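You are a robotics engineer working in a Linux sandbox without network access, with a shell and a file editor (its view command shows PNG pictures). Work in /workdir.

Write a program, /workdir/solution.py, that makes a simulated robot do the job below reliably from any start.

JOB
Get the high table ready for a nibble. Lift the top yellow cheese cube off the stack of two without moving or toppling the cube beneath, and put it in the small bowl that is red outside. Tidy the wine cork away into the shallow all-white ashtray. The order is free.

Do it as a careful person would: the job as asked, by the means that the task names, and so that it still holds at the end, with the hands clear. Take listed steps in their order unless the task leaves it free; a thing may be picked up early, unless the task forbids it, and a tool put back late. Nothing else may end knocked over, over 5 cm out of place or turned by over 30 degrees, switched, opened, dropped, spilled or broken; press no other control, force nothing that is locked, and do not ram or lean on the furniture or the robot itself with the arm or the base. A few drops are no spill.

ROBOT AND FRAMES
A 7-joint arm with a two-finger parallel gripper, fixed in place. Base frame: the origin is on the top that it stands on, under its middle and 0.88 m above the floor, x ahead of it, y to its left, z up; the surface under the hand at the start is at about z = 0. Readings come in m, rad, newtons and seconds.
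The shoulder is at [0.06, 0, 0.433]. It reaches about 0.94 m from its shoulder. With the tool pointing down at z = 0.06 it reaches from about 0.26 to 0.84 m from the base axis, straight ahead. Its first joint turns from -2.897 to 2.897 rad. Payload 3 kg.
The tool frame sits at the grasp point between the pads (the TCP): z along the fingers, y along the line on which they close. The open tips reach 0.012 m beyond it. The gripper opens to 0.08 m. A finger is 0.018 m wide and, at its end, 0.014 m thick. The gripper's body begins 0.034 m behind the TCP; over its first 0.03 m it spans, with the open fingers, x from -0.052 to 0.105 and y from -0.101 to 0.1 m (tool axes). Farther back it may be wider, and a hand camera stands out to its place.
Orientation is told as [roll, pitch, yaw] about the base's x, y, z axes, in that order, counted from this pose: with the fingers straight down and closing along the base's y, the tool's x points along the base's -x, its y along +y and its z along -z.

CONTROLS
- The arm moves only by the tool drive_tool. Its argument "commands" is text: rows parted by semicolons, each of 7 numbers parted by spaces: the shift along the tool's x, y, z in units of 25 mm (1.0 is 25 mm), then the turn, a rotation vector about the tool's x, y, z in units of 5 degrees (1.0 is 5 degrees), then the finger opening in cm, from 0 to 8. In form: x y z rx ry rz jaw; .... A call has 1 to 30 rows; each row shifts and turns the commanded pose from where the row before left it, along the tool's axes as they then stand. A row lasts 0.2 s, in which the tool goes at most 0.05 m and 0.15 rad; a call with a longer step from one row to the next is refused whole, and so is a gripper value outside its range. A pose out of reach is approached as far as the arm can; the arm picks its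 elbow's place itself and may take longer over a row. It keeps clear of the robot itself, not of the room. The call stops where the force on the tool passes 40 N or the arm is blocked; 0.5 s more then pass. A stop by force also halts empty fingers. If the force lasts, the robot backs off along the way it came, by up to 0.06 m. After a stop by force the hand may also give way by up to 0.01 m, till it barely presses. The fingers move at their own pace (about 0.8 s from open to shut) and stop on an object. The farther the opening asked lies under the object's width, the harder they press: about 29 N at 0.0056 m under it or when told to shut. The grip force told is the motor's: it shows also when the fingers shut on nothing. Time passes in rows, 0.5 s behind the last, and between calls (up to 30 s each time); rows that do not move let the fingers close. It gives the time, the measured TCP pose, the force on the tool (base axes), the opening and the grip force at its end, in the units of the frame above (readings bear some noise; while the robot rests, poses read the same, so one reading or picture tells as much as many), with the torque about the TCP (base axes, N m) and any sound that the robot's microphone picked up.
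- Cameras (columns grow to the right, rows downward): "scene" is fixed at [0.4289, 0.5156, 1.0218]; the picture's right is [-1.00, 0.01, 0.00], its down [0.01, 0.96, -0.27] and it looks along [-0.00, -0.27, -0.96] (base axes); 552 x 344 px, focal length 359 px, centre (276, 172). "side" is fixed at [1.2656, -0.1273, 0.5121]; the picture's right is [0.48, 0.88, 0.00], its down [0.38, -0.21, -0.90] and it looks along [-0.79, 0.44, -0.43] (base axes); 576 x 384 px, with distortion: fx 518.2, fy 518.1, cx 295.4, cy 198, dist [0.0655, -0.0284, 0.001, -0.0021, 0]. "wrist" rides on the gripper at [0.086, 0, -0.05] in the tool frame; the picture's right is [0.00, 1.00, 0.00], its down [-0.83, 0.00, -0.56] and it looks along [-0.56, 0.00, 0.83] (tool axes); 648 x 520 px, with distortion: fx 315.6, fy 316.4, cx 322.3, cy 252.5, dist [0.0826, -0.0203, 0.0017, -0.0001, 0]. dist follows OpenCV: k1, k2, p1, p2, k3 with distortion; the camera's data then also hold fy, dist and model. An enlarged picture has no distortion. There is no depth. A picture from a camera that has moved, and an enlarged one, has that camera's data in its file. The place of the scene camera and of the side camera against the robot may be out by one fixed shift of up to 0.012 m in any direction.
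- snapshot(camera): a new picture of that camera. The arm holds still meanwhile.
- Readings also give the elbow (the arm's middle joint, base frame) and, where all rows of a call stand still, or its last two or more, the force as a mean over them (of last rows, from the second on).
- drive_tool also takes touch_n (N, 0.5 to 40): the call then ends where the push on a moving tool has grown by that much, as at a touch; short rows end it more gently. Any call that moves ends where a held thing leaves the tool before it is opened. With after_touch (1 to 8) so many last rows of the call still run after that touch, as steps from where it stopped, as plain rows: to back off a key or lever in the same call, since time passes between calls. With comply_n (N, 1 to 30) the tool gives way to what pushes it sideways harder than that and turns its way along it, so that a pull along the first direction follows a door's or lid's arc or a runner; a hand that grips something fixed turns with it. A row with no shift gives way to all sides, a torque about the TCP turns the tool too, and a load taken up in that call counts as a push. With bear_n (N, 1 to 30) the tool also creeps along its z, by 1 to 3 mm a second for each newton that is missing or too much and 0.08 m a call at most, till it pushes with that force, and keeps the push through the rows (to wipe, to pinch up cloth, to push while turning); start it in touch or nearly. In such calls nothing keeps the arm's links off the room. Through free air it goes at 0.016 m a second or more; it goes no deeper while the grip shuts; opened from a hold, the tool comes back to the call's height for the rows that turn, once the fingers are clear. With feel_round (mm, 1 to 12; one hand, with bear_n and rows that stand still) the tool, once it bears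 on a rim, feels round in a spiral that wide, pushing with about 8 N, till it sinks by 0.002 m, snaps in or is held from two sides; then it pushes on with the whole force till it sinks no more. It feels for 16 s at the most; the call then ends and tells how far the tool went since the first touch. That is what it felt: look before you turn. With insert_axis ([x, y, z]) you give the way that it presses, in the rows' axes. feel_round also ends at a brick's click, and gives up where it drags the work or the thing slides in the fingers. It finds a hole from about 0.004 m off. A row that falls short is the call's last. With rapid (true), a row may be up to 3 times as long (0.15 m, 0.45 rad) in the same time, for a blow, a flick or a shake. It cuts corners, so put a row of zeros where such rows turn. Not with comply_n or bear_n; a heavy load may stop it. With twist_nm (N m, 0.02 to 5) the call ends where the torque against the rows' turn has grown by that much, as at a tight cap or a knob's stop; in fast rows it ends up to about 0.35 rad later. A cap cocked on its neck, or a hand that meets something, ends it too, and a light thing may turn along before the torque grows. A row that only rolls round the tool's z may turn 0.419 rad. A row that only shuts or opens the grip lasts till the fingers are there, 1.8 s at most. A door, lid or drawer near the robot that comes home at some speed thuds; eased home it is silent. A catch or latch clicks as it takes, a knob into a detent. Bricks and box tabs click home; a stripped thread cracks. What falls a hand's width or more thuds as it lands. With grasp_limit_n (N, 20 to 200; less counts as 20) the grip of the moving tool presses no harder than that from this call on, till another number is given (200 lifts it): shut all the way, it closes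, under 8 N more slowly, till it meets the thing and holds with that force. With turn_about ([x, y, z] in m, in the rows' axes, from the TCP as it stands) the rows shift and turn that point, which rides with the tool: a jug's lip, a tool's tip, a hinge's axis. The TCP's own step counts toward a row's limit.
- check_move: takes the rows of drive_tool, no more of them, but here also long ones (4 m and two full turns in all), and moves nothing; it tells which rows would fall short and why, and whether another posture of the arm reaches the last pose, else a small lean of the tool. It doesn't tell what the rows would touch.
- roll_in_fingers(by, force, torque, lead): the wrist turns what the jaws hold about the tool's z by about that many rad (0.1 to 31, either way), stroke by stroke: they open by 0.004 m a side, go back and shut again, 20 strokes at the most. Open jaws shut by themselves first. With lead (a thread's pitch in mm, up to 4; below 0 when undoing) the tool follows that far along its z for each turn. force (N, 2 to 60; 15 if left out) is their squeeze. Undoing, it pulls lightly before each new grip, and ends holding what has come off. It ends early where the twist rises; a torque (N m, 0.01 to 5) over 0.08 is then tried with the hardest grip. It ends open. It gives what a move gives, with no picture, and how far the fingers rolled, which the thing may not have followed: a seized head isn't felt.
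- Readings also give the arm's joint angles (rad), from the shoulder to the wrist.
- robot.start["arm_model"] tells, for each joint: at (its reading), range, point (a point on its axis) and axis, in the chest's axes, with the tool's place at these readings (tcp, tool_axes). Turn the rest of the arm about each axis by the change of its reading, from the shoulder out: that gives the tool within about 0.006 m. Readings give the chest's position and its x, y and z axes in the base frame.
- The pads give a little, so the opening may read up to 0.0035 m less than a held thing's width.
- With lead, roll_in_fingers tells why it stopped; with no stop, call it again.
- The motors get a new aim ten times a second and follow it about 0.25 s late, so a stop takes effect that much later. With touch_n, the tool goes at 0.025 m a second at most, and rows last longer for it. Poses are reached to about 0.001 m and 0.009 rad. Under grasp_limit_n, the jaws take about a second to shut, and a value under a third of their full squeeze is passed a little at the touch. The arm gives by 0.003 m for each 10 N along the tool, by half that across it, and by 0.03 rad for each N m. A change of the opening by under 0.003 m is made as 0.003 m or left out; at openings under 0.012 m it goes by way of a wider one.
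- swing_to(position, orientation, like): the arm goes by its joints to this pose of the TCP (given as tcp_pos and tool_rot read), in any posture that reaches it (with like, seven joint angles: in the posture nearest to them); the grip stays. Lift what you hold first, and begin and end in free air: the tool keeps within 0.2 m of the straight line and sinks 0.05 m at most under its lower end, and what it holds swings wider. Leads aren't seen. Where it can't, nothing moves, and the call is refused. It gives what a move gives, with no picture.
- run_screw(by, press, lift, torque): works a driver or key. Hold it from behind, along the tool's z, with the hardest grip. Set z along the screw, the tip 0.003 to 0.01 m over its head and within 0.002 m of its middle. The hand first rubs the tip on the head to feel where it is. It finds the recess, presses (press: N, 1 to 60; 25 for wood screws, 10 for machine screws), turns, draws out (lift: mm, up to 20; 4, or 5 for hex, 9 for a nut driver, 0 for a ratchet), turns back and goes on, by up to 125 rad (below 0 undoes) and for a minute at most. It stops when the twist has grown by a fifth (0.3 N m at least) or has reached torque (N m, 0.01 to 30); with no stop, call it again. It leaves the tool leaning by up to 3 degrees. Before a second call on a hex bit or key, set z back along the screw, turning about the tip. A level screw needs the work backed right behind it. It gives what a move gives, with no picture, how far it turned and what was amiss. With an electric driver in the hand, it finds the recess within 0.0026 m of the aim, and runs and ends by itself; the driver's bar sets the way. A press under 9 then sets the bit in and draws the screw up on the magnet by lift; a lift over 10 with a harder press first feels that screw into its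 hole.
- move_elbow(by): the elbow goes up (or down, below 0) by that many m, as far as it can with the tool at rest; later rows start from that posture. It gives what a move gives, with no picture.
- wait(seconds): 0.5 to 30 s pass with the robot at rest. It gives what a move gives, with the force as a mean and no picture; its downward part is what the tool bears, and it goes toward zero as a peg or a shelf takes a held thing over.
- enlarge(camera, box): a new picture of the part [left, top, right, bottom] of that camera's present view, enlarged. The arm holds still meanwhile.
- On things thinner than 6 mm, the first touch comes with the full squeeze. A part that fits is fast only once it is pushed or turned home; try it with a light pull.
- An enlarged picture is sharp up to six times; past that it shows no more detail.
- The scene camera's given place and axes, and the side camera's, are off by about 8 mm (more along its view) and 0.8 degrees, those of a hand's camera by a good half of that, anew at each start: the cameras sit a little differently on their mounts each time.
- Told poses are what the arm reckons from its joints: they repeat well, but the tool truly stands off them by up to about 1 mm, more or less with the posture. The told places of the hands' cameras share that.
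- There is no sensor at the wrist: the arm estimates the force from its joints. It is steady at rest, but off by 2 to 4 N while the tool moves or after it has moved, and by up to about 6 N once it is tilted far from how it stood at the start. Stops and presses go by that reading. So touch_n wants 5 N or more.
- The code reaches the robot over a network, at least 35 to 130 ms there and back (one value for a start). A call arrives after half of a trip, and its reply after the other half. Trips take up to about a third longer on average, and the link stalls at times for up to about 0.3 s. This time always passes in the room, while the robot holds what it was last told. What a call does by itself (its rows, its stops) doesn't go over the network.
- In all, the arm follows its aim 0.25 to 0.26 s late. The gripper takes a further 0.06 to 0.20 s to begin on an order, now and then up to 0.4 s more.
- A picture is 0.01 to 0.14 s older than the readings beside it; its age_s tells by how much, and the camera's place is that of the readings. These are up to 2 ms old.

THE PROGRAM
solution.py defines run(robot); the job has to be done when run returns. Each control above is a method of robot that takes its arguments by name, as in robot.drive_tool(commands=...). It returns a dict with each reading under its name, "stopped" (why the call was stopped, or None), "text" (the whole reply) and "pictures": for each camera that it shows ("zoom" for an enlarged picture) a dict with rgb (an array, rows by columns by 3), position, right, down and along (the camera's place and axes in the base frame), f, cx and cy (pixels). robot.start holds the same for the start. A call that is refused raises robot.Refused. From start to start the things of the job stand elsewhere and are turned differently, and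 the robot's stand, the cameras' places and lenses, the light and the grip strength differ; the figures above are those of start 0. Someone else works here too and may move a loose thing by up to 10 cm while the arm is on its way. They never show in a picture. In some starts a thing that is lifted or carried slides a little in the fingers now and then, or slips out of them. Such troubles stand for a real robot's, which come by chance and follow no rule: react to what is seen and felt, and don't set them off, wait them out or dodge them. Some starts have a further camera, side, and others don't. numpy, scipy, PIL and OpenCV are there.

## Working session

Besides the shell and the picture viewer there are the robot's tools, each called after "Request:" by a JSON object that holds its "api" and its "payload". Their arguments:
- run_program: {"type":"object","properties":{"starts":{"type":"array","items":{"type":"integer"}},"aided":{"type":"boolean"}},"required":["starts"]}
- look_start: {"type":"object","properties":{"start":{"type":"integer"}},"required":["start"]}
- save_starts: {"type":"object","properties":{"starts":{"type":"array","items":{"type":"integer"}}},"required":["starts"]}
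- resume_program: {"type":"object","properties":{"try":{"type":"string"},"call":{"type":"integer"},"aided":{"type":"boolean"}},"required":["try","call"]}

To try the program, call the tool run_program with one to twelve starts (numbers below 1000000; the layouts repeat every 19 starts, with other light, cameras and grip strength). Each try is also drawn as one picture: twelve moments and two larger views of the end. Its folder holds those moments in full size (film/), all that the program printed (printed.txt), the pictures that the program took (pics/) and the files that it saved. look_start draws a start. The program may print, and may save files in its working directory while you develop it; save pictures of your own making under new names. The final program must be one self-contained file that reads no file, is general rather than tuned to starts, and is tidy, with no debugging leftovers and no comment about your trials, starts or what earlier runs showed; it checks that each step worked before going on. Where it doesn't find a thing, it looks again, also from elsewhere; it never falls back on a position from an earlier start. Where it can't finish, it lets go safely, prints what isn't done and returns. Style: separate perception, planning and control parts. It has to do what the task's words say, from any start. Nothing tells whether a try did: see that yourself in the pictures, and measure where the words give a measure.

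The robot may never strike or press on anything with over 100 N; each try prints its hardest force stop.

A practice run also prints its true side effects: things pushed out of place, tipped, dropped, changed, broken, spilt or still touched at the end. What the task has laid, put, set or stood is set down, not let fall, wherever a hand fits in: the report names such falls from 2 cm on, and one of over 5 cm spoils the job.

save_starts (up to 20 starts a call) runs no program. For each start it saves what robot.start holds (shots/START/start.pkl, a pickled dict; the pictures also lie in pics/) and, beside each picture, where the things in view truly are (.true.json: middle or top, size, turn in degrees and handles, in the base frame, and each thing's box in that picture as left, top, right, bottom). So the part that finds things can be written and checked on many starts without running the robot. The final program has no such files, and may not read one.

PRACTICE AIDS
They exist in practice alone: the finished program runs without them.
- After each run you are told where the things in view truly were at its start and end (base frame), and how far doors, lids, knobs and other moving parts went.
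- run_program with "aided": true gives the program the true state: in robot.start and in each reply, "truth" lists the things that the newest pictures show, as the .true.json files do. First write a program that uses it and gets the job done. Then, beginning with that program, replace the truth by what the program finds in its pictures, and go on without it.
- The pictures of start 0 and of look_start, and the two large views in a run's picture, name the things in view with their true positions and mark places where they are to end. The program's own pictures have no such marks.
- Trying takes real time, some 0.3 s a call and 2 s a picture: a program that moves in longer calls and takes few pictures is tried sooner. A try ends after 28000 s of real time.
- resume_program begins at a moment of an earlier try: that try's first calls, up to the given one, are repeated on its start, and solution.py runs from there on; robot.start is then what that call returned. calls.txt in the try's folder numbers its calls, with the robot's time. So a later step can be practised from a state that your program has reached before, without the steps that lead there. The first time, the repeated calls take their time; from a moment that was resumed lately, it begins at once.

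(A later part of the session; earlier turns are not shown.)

Request:
{"api": "run_program", "payload": {"starts": [703,704,705,706,707,708,709,710,711,712,713,714]}}

```text
start 703: the program ran to its end; ended at 79 s after 52 calls; force stops 0; side effects: none; picture: runs/021_start703/film.png
truly, at the start (base frame, m): hard cheese cube middle [0.426, 0.231, 0.036], turned 130.0 degrees; ramekin middle [0.704, 0.111, 0.021], turned -72.0 degrees; wine cork middle [0.301, 0.335, 0.01], turned 130.0 degrees; white ashtray middle [0.644, 0.558, 0.014], turned -72.0 degrees; hard cheese cube middle [0.426, 0.231, 0.012], turned 130.0 degrees
truly, at the end (base frame, m): hard cheese cube middle [0.704, 0.111, 0.017], turned 99.0 degrees; ramekin middle [0.704, 0.111, 0.021], turned -72.0 degrees; wine cork middle [0.644, 0.558, 0.019], turned 134.0 degrees; white ashtray middle [0.644, 0.558, 0.014], turned -72.0 degrees; hard cheese cube middle [0.426, 0.231, 0.012], turned 130.0 degrees
truly, parts that move: near black bar stool seat turns from 0 (shut) to 360 (open) degrees: -0 at the start, -0 to -0 on the way, -0 at the end; far beige bar stool seat turns from 0 (shut) to 360 (open) degrees: 0 at the start, 0 to 0 on the way, 0 at the end; near beige bar stool seat turns from 0 (shut) to 360 (open) degrees: 0 at the start, 0 to 0 on the way, 0 at the end
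The cheese is in the bowl.
The cork is in the ashtray.

start 704: the program ran to its end; ended at 71 s after 48 calls; force stops 0; side effects: none; picture: runs/021_start704/film.png
truly, at the start (base frame, m): hard cheese cube middle [0.409, -0.161, 0.036], turned 87.0 degrees; ramekin middle [0.849, -0.155, 0.021], turned -61.0 degrees; wine cork middle [0.388, 0.0, 0.01], turned 87.0 degrees; white ashtray middle [0.408, 0.135, 0.014], turned -162.0 degrees; hard cheese cube middle [0.409, -0.161, 0.012], turned 87.0 degrees
truly, at the end (base frame, m): hard cheese cube middle [0.849, -0.154, 0.017], turned 79.0 degrees; ramekin middle [0.849, -0.155, 0.021], turned -61.0 degrees; wine cork middle [0.404, 0.133, 0.019], turned 112.0 degrees; white ashtray middle [0.408, 0.135, 0.014], turned -162.0 degrees; hard cheese cube middle [0.409, -0.161, 0.012], turned 87.0 degrees
truly, parts that move: far beige bar stool seat turns from 0 (shut) to 360 (open) degrees: 0 at the start, 0 to 0 on the way, 0 at the end; near beige bar stool seat turns from 0 (shut) to 360 (open) degrees: 0 at the start, 0 to 0 on the way, 0 at the end
The cheese is in the bowl.
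The cork is in the ashtray.

start 705: the program ran to its end; ended at 68 s after 46 calls; force stops 0; side effects: none; picture: runs/021_start705/film.png
truly, at the start (base frame, m): hard cheese cube middle [0.448, 0.203, 0.036], turned 130.0 degrees; ramekin middle [0.799, 0.263, 0.021], turned -96.0 degrees; wine cork middle [0.323, 0.306, 0.01], turned 130.0 degrees; white ashtray middle [0.62, 0.544, 0.014], turned 33.0 degrees; hard cheese cube middle [0.448, 0.203, 0.012], turned 130.0 degrees
truly, at the end (base frame, m): hard cheese cube middle [0.797, 0.262, 0.017], turned 108.0 degrees; ramekin middle [0.799, 0.263, 0.021], turned -96.0 degrees; wine cork middle [0.619, 0.543, 0.018], turned 134.0 degrees; white ashtray middle [0.62, 0.544, 0.014], turned 33.0 degrees; hard cheese cube middle [0.448, 0.203, 0.012], turned 130.0 degrees
truly, parts that move: near black bar stool seat turns from 0 (shut) to 360 (open) degrees: -0 at the start, -0 to -0 on the way, -0 at the end; near beige bar stool seat turns from 0 (shut) to 360 (open) degrees: 0 at the start, 0 to 0 on the way, 0 at the end
The cheese is in the bowl.
The cork is in the ashtray.

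start 706: the program ran to its end; ended at 66 s after 47 calls; force stops 0; side effects: none; picture: runs/021_start706/film.png
truly, at the start (base frame, m): hard cheese cube middle [0.406, 0.264, 0.036], turned 132.0 degrees; ramekin middle [0.617, 0.284, 0.021], turned -35.0 degrees; wine cork middle [0.277, 0.363, 0.01], turned 132.0 degrees; white ashtray middle [0.488, 0.569, 0.014], turned 34.0 degrees; hard cheese cube middle [0.406, 0.264, 0.012], turned 132.0 degrees
truly, at the end (base frame, m): hard cheese cube middle [0.615, 0.284, 0.017], turned 117.0 degrees; ramekin middle [0.617, 0.284, 0.021], turned -35.0 degrees; wine cork middle [0.487, 0.569, 0.018], turned 144.0 degrees; white ashtray middle [0.488, 0.569, 0.014], turned 34.0 degrees; hard cheese cube middle [0.406, 0.264, 0.012], turned 132.0 degrees
truly, parts that move: far beige bar stool seat turns from 0 (shut) to 360 (open) degrees: 0 at the start, 0 to 0 on the way, 0 at the end; near beige bar stool seat turns from 0 (shut) to 360 (open) degrees: 0 at the start, 0 to 0 on the way, 0 at the end
The cheese is in the bowl.
The cork is in the ashtray.

start 707: the program ran to its end; ended at 70 s after 46 calls; force stops 0; side effects: none; picture: runs/021_start707/film.png
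truly, at the start (base frame, m): hard cheese cube middle [0.379, 0.27, 0.036], turned 135.0 degrees; ramekin middle [0.377, 0.512, 0.021], turned -48.0 degrees; wine cork middle [0.246, 0.364, 0.01], turned 135.0 degrees; white ashtray middle [0.522, 0.569, 0.014], turned -166.0 degrees; hard cheese cube middle [0.379, 0.27, 0.012], turned 135.0 degrees
truly, at the end (base frame, m): hard cheese cube middle [0.377, 0.513, 0.017], turned 148.0 degrees; ramekin middle [0.377, 0.512, 0.021], turned -48.0 degrees; wine cork middle [0.519, 0.565, 0.018], turned 142.0 degrees; white ashtray middle [0.522, 0.569, 0.014], turned -166.0 degrees; hard cheese cube middle [0.379, 0.271, 0.012], turned 135.0 degrees
truly, parts that move: near beige bar stool seat turns from 0 (shut) to 360 (open) degrees: 0 at the start, 0 to 0 on the way, 0 at the end; far beige bar stool seat turns from 0 (shut) to 360 (open) degrees: 0 at the start, 0 to 0 on the way, 0 at the end
The cheese is in the bowl.
The cork is in the ashtray.

start 708: the program ran to its end; ended at 64 s after 48 calls; force stops 0; side effects: none; picture: runs/021_start708/film.png
truly, at the start (base frame, m): hard cheese cube middle [0.407, 0.238, 0.036], turned 132.0 degrees; ramekin middle [0.714, 0.346, 0.021], turned 43.0 degrees; wine cork middle [0.278, 0.337, 0.01], turned 132.0 degrees; white ashtray middle [0.348, 0.433, 0.014], turned 80.0 degrees; hard cheese cube middle [0.407, 0.238, 0.012], turned 132.0 degrees
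truly, at the end (base frame, m): hard cheese cube middle [0.713, 0.347, 0.017], turned 118.0 degrees; ramekin middle [0.714, 0.346, 0.021], turned 43.0 degrees; wine cork middle [0.346, 0.43, 0.019], turned 147.0 degrees; white ashtray middle [0.348, 0.433, 0.014], turned 80.0 degrees; hard cheese cube middle [0.407, 0.238, 0.012], turned 132.0 degrees
truly, parts that move: far beige bar stool seat turns from 0 (shut) to 360 (open) degrees: 0 at the start, 0 to 0 on the way, 0 at the end; near beige bar stool seat turns from 0 (shut) to 360 (open) degrees: 0 at the start, 0 to 0 on the way, 0 at the end
The cheese is in the bowl.
The cork is in the ashtray.

start 709: the program ran to its end; ended at 69 s after 47 calls; force stops 0; side effects: none; picture: runs/021_start709/film.png
truly, at the start (base frame, m): hard cheese cube middle [0.397, 0.235, 0.036], turned 128.0 degrees; ramekin middle [0.547, 0.199, 0.021], turned 35.0 degrees; wine cork middle [0.275, 0.343, 0.01], turned 128.0 degrees; white ashtray middle [0.584, 0.607, 0.014], turned -154.0 degrees; hard cheese cube middle [0.397, 0.235, 0.012], turned 128.0 degrees
truly, at the end (base frame, m): hard cheese cube middle [0.546, 0.199, 0.017], turned 113.0 degrees; ramekin middle [0.547, 0.199, 0.021], turned 35.0 degrees; wine cork middle [0.583, 0.606, 0.019], turned 140.0 degrees; white ashtray middle [0.584, 0.607, 0.014], turned -154.0 degrees; hard cheese cube middle [0.397, 0.235, 0.012], turned 128.0 degrees
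truly, parts that move: far beige bar stool seat turns from 0 (shut) to 360 (open) degrees: 0 at the start, 0 to 0 on the way, 0 at the end; near beige bar stool seat turns from 0 (shut) to 360 (open) degrees: 0 at the start, 0 to 0 on the way, 0 at the end
The cheese is in the bowl.
The cork is in the ashtray.

start 710: the program ran to its end; ended at 65 s after 46 calls; force stops 0; side effects: none; picture: runs/021_start710/film.png
truly, at the start (base frame, m): hard cheese cube middle [0.425, 0.271, 0.036], turned 133.0 degrees; ramekin middle [0.537, 0.389, 0.021], turned 97.0 degrees; wine cork middle [0.295, 0.368, 0.01], turned 133.0 degrees; white ashtray middle [0.516, 0.591, 0.014], turned -41.0 degrees; hard cheese cube middle [0.425, 0.271, 0.012], turned 133.0 degrees
truly, at the end (base frame, m): hard cheese cube middle [0.538, 0.389, 0.017], turned 129.0 degrees; ramekin middle [0.537, 0.389, 0.021], turned 97.0 degrees; wine cork middle [0.516, 0.591, 0.019], turned 143.0 degrees; white ashtray middle [0.516, 0.591, 0.014], turned -41.0 degrees; hard cheese cube middle [0.425, 0.271, 0.012], turned 133.0 degrees
truly, parts that move: far beige bar stool seat turns from 0 (shut) to 360 (open) degrees: 0 at the start, 0 to 0 on the way, 0 at the end; near beige bar stool seat turns from 0 (shut) to 360 (open) degrees: 0 at the start, 0 to 0 on the way, 0 at the end
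The cheese is in the bowl.
The cork is in the ashtray.

start 711: the program ran to its end; ended at 71 s after 46 calls; force stops 0; side effects: none; picture: runs/021_start711/film.png
truly, at the start (base frame, m): hard cheese cube middle [0.343, 0.246, 0.036], turned 138.0 degrees; ramekin middle [0.599, 0.418, 0.021], turned 102.0 degrees; wine cork middle [0.204, 0.33, 0.01], turned 138.0 degrees; white ashtray middle [0.354, 0.6, 0.014], turned -166.0 degrees; hard cheese cube middle [0.343, 0.246, 0.012], turned 138.0 degrees
truly, at the end (base frame, m): hard cheese cube middle [0.599, 0.419, 0.017], turned 128.0 degrees; ramekin middle [0.599, 0.418, 0.021], turned 102.0 degrees; wine cork middle [0.353, 0.599, 0.018], turned 63.0 degrees; white ashtray middle [0.354, 0.6, 0.014], turned -166.0 degrees; hard cheese cube middle [0.343, 0.246, 0.012], turned 138.0 degrees
truly, parts that move: near beige bar stool seat turns from 0 (shut) to 360 (open) degrees: 0 at the start, 0 to 0 on the way, 0 at the end; far beige bar stool seat turns from 0 (shut) to 360 (open) degrees: 0 at the start, 0 to 0 on the way, 0 at the end
The cheese is in the bowl.
The cork is in the ashtray.

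start 712: the program ran to its end; ended at 70 s after 46 calls; force stops 0; side effects: none; picture: runs/021_start712/film.png
truly, at the start (base frame, m): hard cheese cube middle [0.408, 0.278, 0.036], turned 138.0 degrees; ramekin middle [0.682, 0.549, 0.021], turned 112.0 degrees; wine cork middle [0.27, 0.363, 0.01], turned 138.0 degrees; white ashtray middle [0.465, 0.63, 0.014], turned -31.0 degrees; hard cheese cube middle [0.408, 0.278, 0.012], turned 138.0 degrees
truly, at the end (base frame, m): hard cheese cube middle [0.682, 0.55, 0.017], turned 132.0 degrees; ramekin middle [0.682, 0.549, 0.021], turned 112.0 degrees; wine cork middle [0.464, 0.629, 0.019], turned 148.0 degrees; white ashtray middle [0.465, 0.63, 0.014], turned -31.0 degrees; hard cheese cube middle [0.408, 0.278, 0.012], turned 138.0 degrees
truly, parts that move: far beige bar stool seat turns from 0 (shut) to 360 (open) degrees: 0 at the start, 0 to 0 on the way, 0 at the end; near beige bar stool seat turns from 0 (shut) to 360 (open) degrees: 0 at the start, 0 to 0 on the way, 0 at the end
The cheese is in the bowl.
The cork is in the ashtray.

start 713: the program ran to its end; ended at 63 s after 46 calls; force stops 0; side effects: none; picture: runs/021_start713/film.png
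truly, at the start (base frame, m): hard cheese cube middle [0.352, 0.256, 0.036], turned 140.0 degrees; ramekin middle [0.589, 0.228, 0.021], turned -170.0 degrees; wine cork middle [0.211, 0.336, 0.01], turned 140.0 degrees; white ashtray middle [0.412, 0.517, 0.014], turned 42.0 degrees; hard cheese cube middle [0.352, 0.256, 0.012], turned 140.0 degrees
truly, at the end (base frame, m): hard cheese cube middle [0.588, 0.228, 0.017], turned 113.0 degrees; ramekin middle [0.589, 0.228, 0.021], turned -170.0 degrees; wine cork middle [0.412, 0.516, 0.019], turned 146.0 degrees; white ashtray middle [0.412, 0.517, 0.014], turned 42.0 degrees; hard cheese cube middle [0.352, 0.256, 0.012], turned 140.0 degrees
truly, parts that move: far beige bar stool seat turns from 0 (shut) to 360 (open) degrees: 0 at the start, 0 to 0 on the way, 0 at the end; near beige bar stool seat turns from 0 (shut) to 360 (open) degrees: 0 at the start, 0 to 0 on the way, 0 at the end
The cheese is in the bowl.
The cork is in the ashtray.

start 714: the program ran to its end; ended at 64 s after 47 calls; force stops 0; side effects: none; picture: runs/021_start714/film.png
truly, at the start (base frame, m): hard cheese cube middle [0.506, -0.081, 0.036], turned 95.0 degrees; ramekin middle [0.692, -0.119, 0.021], turned 146.0 degrees; wine cork middle [0.462, 0.076, 0.01], turned 95.0 degrees; white ashtray middle [0.68, 0.1, 0.014], turned -85.0 degrees; hard cheese cube middle [0.506, -0.081, 0.012], turned 95.0 degrees
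truly, at the end (base frame, m): hard cheese cube middle [0.691, -0.12, 0.017], turned 79.0 degrees; ramekin middle [0.692, -0.119, 0.021], turned 146.0 degrees; wine cork middle [0.679, 0.101, 0.019], turned 99.0 degrees; white ashtray middle [0.68, 0.1, 0.014], turned -85.0 degrees; hard cheese cube middle [0.506, -0.081, 0.012], turned 95.0 degrees
truly, parts that move: far beige bar stool seat turns from 0 (shut) to 360 (open) degrees: 0 at the start, 0 to 0 on the way, 0 at the end; near beige bar stool seat turns from 0 (shut) to 360 (open) degrees: 0 at the start, 0 to 0 on the way, 0 at the end
The cheese is in the bowl.
The cork is in the ashtray.
```

Request:
{"api": "run_program", "payload": {"starts": [715,716,717,718,719,720,721,723,730,732,739,740]}}

```text
start 715: the program ran to its end; ended at 71 s after 47 calls; force stops 0; side effects: none; picture: runs/022_start715/film.png
truly, at the start (base frame, m): hard cheese cube middle [0.365, 0.285, 0.036], turned 137.0 degrees; ramekin middle [0.697, 0.413, 0.021], turned 67.0 degrees; wine cork middle [0.229, 0.374, 0.01], turned 137.0 degrees; white ashtray middle [0.488, 0.586, 0.014], turned -177.0 degrees; hard cheese cube middle [0.365, 0.285, 0.012], turned 137.0 degrees
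truly, at the end (base frame, m): hard cheese cube middle [0.696, 0.412, 0.017], turned 123.0 degrees; ramekin middle [0.697, 0.413, 0.021], turned 67.0 degrees; wine cork middle [0.486, 0.585, 0.019], turned 144.0 degrees; white ashtray middle [0.488, 0.586, 0.014], turned -177.0 degrees; hard cheese cube middle [0.365, 0.285, 0.012], turned 136.0 degrees
truly, parts that move: near black bar stool seat turns from 0 (shut) to 360 (open) degrees: -0 at the start, -0 to -0 on the way, -0 at the end; far beige bar stool seat turns from 0 (shut) to 360 (open) degrees: 0 at the start, 0 to 0 on the way, 0 at the end; near beige bar stool seat turns from 0 (shut) to 360 (open) degrees: 0 at the start, 0 to 0 on the way, 0 at the end
The cheese is in the bowl.
The cork is in the ashtray.

start 716: the program ran to its end; ended at 61 s after 48 calls; force stops 0; side effects: none; picture: runs/022_start716/film.png
truly, at the start (base frame, m): hard cheese cube middle [0.337, 0.272, 0.036], turned 141.0 degrees; ramekin middle [0.377, 0.368, 0.021], turned -159.0 degrees; wine cork middle [0.194, 0.349, 0.01], turned 141.0 degrees; white ashtray middle [0.328, 0.533, 0.014], turned -110.0 degrees; hard cheese cube middle [0.337, 0.272, 0.012], turned 141.0 degrees
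truly, at the end (base frame, m): hard cheese cube middle [0.376, 0.367, 0.017], turned 139.0 degrees; ramekin middle [0.377, 0.368, 0.021], turned -159.0 degrees; wine cork middle [0.328, 0.532, 0.018], turned 154.0 degrees; white ashtray middle [0.328, 0.533, 0.014], turned -110.0 degrees; hard cheese cube middle [0.337, 0.272, 0.012], turned 141.0 degrees
truly, parts that move: far beige bar stool seat turns from 0 (shut) to 360 (open) degrees: 0 at the start, 0 to 0 on the way, 0 at the end; near beige bar stool seat turns from 0 (shut) to 360 (open) degrees: 0 at the start, 0 to 0 on the way, 0 at the end
The cheese is in the bowl.
The cork is in the ashtray.

start 717: the program ran to its end; ended at 68 s after 46 calls; force stops 0; side effects: none; picture: runs/022_start717/film.png
truly, at the start (base frame, m): hard cheese cube middle [0.406, 0.28, 0.036], turned 139.0 degrees; ramekin middle [0.703, 0.49, 0.021], turned 4.0 degrees; wine cork middle [0.266, 0.363, 0.01], turned 139.0 degrees; white ashtray middle [0.42, 0.574, 0.014], turned 166.0 degrees; hard cheese cube middle [0.406, 0.28, 0.012], turned 139.0 degrees
truly, at the end (base frame, m): hard cheese cube middle [0.703, 0.49, 0.017], turned 127.0 degrees; ramekin middle [0.703, 0.49, 0.021], turned 4.0 degrees; wine cork middle [0.42, 0.573, 0.019], turned 148.0 degrees; white ashtray middle [0.42, 0.574, 0.014], turned 166.0 degrees; hard cheese cube middle [0.406, 0.28, 0.012], turned 139.0 degrees
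truly, parts that move: near beige bar stool seat turns from 0 (shut) to 360 (open) degrees: 0 at the start, 0 to 0 on the way, 0 at the end; far beige bar stool seat turns from 0 (shut) to 360 (open) degrees: 0 at the start, 0 to 0 on the way, 0 at the end
The cheese is in the bowl.
The cork is in the ashtray.

start 718: the program ran to its end; ended at 73 s after 46 calls; force stops 0; side effects: none; picture: runs/022_start718/film.png
truly, at the start (base frame, m): hard cheese cube middle [0.365, 0.254, 0.036], turned 132.0 degrees; ramekin middle [0.744, 0.301, 0.021], turned 102.0 degrees; wine cork middle [0.237, 0.354, 0.01], turned 132.0 degrees; white ashtray middle [0.317, 0.595, 0.014], turned -29.0 degrees; hard cheese cube middle [0.365, 0.254, 0.012], turned 132.0 degrees
truly, at the end (base frame, m): hard cheese cube middle [0.743, 0.3, 0.017], turned 114.0 degrees; ramekin middle [0.744, 0.301, 0.021], turned 102.0 degrees; wine cork middle [0.317, 0.594, 0.019], turned 157.0 degrees; white ashtray middle [0.317, 0.595, 0.014], turned -29.0 degrees; hard cheese cube middle [0.365, 0.254, 0.012], turned 132.0 degrees
truly, parts that move: near black bar stool seat turns from 0 (shut) to 360 (open) degrees: -0 at the start, -0 to -0 on the way, -0 at the end; near beige bar stool seat turns from 0 (shut) to 360 (open) degrees: 0 at the start, 0 to 0 on the way, 0 at the end; far beige bar stool seat turns from 0 (shut) to 360 (open) degrees: 0 at the start, 0 to 0 on the way, 0 at the end
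The cheese is in the bowl.
The cork is in the ashtray.

start 719: the program ran to its end; ended at 66 s after 46 calls; force stops 0; side effects: none; picture: runs/022_start719/film.png
truly, at the start (base frame, m): hard cheese cube middle [0.365, 0.286, 0.036], turned 141.0 degrees; ramekin middle [0.567, 0.437, 0.021], turned -43.0 degrees; wine cork middle [0.222, 0.363, 0.01], turned 141.0 degrees; white ashtray middle [0.343, 0.442, 0.014], turned -109.0 degrees; hard cheese cube middle [0.365, 0.286, 0.012], turned 141.0 degrees
truly, at the end (base frame, m): hard cheese cube middle [0.568, 0.436, 0.017], turned 130.0 degrees; ramekin middle [0.567, 0.436, 0.021], turned -43.0 degrees; wine cork middle [0.343, 0.441, 0.019], turned 147.0 degrees; white ashtray middle [0.343, 0.442, 0.014], turned -109.0 degrees; hard cheese cube middle [0.365, 0.286, 0.012], turned 141.0 degrees
truly, parts that move: far beige bar stool seat turns from 0 (shut) to 360 (open) degrees: 0 at the start, 0 to 0 on the way, 0 at the end; near beige bar stool seat turns from 0 (shut) to 360 (open) degrees: 0 at the start, 0 to 0 on the way, 0 at the end
The cheese is in the bowl.
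The cork is in the ashtray.

start 720: the program ran to its end; ended at 66 s after 46 calls; force stops 0; side effects: none; picture: runs/022_start720/film.png
truly, at the start (base frame, m): hard cheese cube middle [0.394, 0.232, 0.036], turned 129.0 degrees; ramekin middle [0.593, 0.259, 0.021], turned 12.0 degrees; wine cork middle [0.27, 0.337, 0.01], turned 129.0 degrees; white ashtray middle [0.204, 0.444, 0.014], turned 142.0 degrees; hard cheese cube middle [0.394, 0.232, 0.012], turned 129.0 degrees
truly, at the end (base frame, m): hard cheese cube middle [0.593, 0.259, 0.017], turned 115.0 degrees; ramekin middle [0.593, 0.259, 0.021], turned 12.0 degrees; wine cork middle [0.202, 0.438, 0.019], turned 162.0 degrees; white ashtray middle [0.204, 0.444, 0.014], turned 142.0 degrees; hard cheese cube middle [0.394, 0.232, 0.012], turned 129.0 degrees
truly, parts that move: far beige bar stool seat turns from 0 (shut) to 360 (open) degrees: 0 at the start, 0 to 0 on the way, 0 at the end; near beige bar stool seat turns from 0 (shut) to 360 (open) degrees: 0 at the start, 0 to 0 on the way, 0 at the end
The cheese is in the bowl.
The cork is in the ashtray.

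start 721: the program ran to its end; ended at 81 s after 53 calls; force stops 0; side effects: none; picture: runs/022_start721/film.png
truly, at the start (base frame, m): hard cheese cube middle [0.354, 0.225, 0.036], turned 133.0 degrees; ramekin middle [0.719, 0.408, 0.021], turned -70.0 degrees; wine cork middle [0.224, 0.323, 0.01], turned 133.0 degrees; white ashtray middle [0.341, 0.336, 0.014], turned -46.0 degrees; hard cheese cube middle [0.354, 0.225, 0.012], turned 133.0 degrees
truly, at the end (base frame, m): hard cheese cube middle [0.719, 0.408, 0.017], turned 121.0 degrees; ramekin middle [0.719, 0.408, 0.021], turned -70.0 degrees; wine cork middle [0.34, 0.334, 0.018], turned 50.0 degrees; white ashtray middle [0.341, 0.336, 0.014], turned -46.0 degrees; hard cheese cube middle [0.354, 0.225, 0.012], turned 133.0 degrees
truly, parts that move: far beige bar stool seat turns from 0 (shut) to 360 (open) degrees: 0 at the start, 0 to 0 on the way, 0 at the end; near beige bar stool seat turns from 0 (shut) to 360 (open) degrees: 0 at the start, 0 to 0 on the way, 0 at the end
The cheese is in the bowl.
The cork is in the ashtray.

start 723: the program ran to its end; ended at 67 s after 47 calls; force stops 0; side effects: none; picture: runs/022_start723/film.png
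truly, at the start (base frame, m): hard cheese cube middle [0.409, -0.161, 0.036], turned 87.0 degrees; ramekin middle [0.849, -0.155, 0.021], turned -61.0 degrees; wine cork middle [0.388, 0.0, 0.01], turned 87.0 degrees; white ashtray middle [0.408, 0.135, 0.014], turned -162.0 degrees; hard cheese cube middle [0.409, -0.161, 0.012], turned 87.0 degrees
truly, at the end (base frame, m): hard cheese cube middle [0.85, -0.154, 0.017], turned 79.0 degrees; ramekin middle [0.849, -0.155, 0.021], turned -61.0 degrees; wine cork middle [0.408, 0.135, 0.019], turned 112.0 degrees; white ashtray middle [0.408, 0.135, 0.014], turned -162.0 degrees; hard cheese cube middle [0.409, -0.161, 0.012], turned 87.0 degrees
truly, parts that move: far beige bar stool seat turns from 0 (shut) to 360 (open) degrees: 0 at the start, 0 to 0 on the way, 0 at the end; near beige bar stool seat turns from 0 (shut) to 360 (open) degrees: 0 at the start, 0 to 0 on the way, 0 at the end
The cheese is in the bowl.
The cork is in the ashtray.

start 730: the program ran to its end; ended at 79 s after 52 calls; force stops 0; side effects: none; picture: runs/022_start730/film.png
truly, at the start (base frame, m): hard cheese cube middle [0.343, 0.246, 0.036], turned 138.0 degrees; ramekin middle [0.599, 0.418, 0.021], turned 102.0 degrees; wine cork middle [0.204, 0.33, 0.01], turned 138.0 degrees; white ashtray middle [0.354, 0.6, 0.014], turned -166.0 degrees; hard cheese cube middle [0.343, 0.246, 0.012], turned 138.0 degrees
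truly, at the end (base frame, m): hard cheese cube middle [0.599, 0.419, 0.017], turned 128.0 degrees; ramekin middle [0.599, 0.418, 0.021], turned 102.0 degrees; wine cork middle [0.353, 0.599, 0.019], turned 64.0 degrees; white ashtray middle [0.354, 0.6, 0.014], turned -166.0 degrees; hard cheese cube middle [0.343, 0.246, 0.012], turned 138.0 degrees
truly, parts that move: near beige bar stool seat turns from 0 (shut) to 360 (open) degrees: 0 at the start, 0 to 0 on the way, 0 at the end; far beige bar stool seat turns from 0 (shut) to 360 (open) degrees: 0 at the start, 0 to 0 on the way, 0 at the end
The cheese is in the bowl.
The cork is in the ashtray.

start 732: the program ran to its end; ended at 62 s after 46 calls; force stops 0; side effects: none; picture: runs/022_start732/film.png
truly, at the start (base frame, m): hard cheese cube middle [0.352, 0.256, 0.036], turned 140.0 degrees; ramekin middle [0.589, 0.228, 0.021], turned -170.0 degrees; wine cork middle [0.211, 0.336, 0.01], turned 140.0 degrees; white ashtray middle [0.412, 0.517, 0.014], turned 42.0 degrees; hard cheese cube middle [0.352, 0.256, 0.012], turned 140.0 degrees
truly, at the end (base frame, m): hard cheese cube middle [0.59, 0.228, 0.017], turned 114.0 degrees; ramekin middle [0.589, 0.228, 0.021], turned -170.0 degrees; wine cork middle [0.411, 0.515, 0.019], turned 146.0 degrees; white ashtray middle [0.412, 0.517, 0.014], turned 42.0 degrees; hard cheese cube middle [0.352, 0.256, 0.012], turned 140.0 degrees
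truly, parts that move: far beige bar stool seat turns from 0 (shut) to 360 (open) degrees: 0 at the start, 0 to 0 on the way, 0 at the end; near beige bar stool seat turns from 0 (shut) to 360 (open) degrees: 0 at the start, 0 to 0 on the way, 0 at the end
The cheese is in the bowl.
The cork is in the ashtray.

start 739: the program ran to its end; ended at 65 s after 48 calls; force stops 0; side effects: none; picture: runs/022_start739/film.png
truly, at the start (base frame, m): hard cheese cube middle [0.394, 0.232, 0.036], turned 129.0 degrees; ramekin middle [0.593, 0.259, 0.021], turned 12.0 degrees; wine cork middle [0.27, 0.337, 0.01], turned 129.0 degrees; white ashtray middle [0.204, 0.444, 0.014], turned 142.0 degrees; hard cheese cube middle [0.394, 0.232, 0.012], turned 129.0 degrees
truly, at the end (base frame, m): hard cheese cube middle [0.591, 0.259, 0.017], turned 116.0 degrees; ramekin middle [0.593, 0.259, 0.021], turned 12.0 degrees; wine cork middle [0.203, 0.44, 0.019], turned 162.0 degrees; white ashtray middle [0.204, 0.444, 0.014], turned 142.0 degrees; hard cheese cube middle [0.394, 0.232, 0.012], turned 129.0 degrees
truly, parts that move: far beige bar stool seat turns from 0 (shut) to 360 (open) degrees: 0 at the start, 0 to 0 on the way, 0 at the end; near beige bar stool seat turns from 0 (shut) to 360 (open) degrees: 0 at the start, 0 to 0 on the way, 0 at the end
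The cheese is in the bowl.
The cork is in the ashtray.

start 740: the program ran to its end; ended at 81 s after 52 calls; force stops 0; side effects: none; picture: runs/022_start740/film.png
truly, at the start (base frame, m): hard cheese cube middle [0.354, 0.225, 0.036], turned 133.0 degrees; ramekin middle [0.719, 0.408, 0.021], turned -70.0 degrees; wine cork middle [0.224, 0.323, 0.01], turned 133.0 degrees; white ashtray middle [0.341, 0.336, 0.014], turned -46.0 degrees; hard cheese cube middle [0.354, 0.225, 0.012], turned 133.0 degrees
truly, at the end (base frame, m): hard cheese cube middle [0.719, 0.407, 0.017], turned 121.0 degrees; ramekin middle [0.719, 0.408, 0.021], turned -70.0 degrees; wine cork middle [0.339, 0.334, 0.019], turned 51.0 degrees; white ashtray middle [0.341, 0.336, 0.014], turned -46.0 degrees; hard cheese cube middle [0.354, 0.225, 0.012], turned 133.0 degrees
truly, parts that move: far beige bar stool seat turns from 0 (shut) to 360 (open) degrees: 0 at the start, 0 to 0 on the way, 0 at the end; near beige bar stool seat turns from 0 (shut) to 360 (open) degrees: 0 at the start, 0 to 0 on the way, 0 at the end
The cheese is in the bowl.
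The cork is in the ashtray.
```

```bash
cd /workdir && cmp final.py solution.py && echo same; for d in runs/02[12]_*; do echo "$(grep -c snapshot $d/calls.txt) $d"; done | awk '$1!=15'; awk 'length>120' solution.py | wc -l
```

```text
same
16 runs/021_start703
16 runs/022_start721
16 runs/022_start730
16 runs/022_start740
0
```

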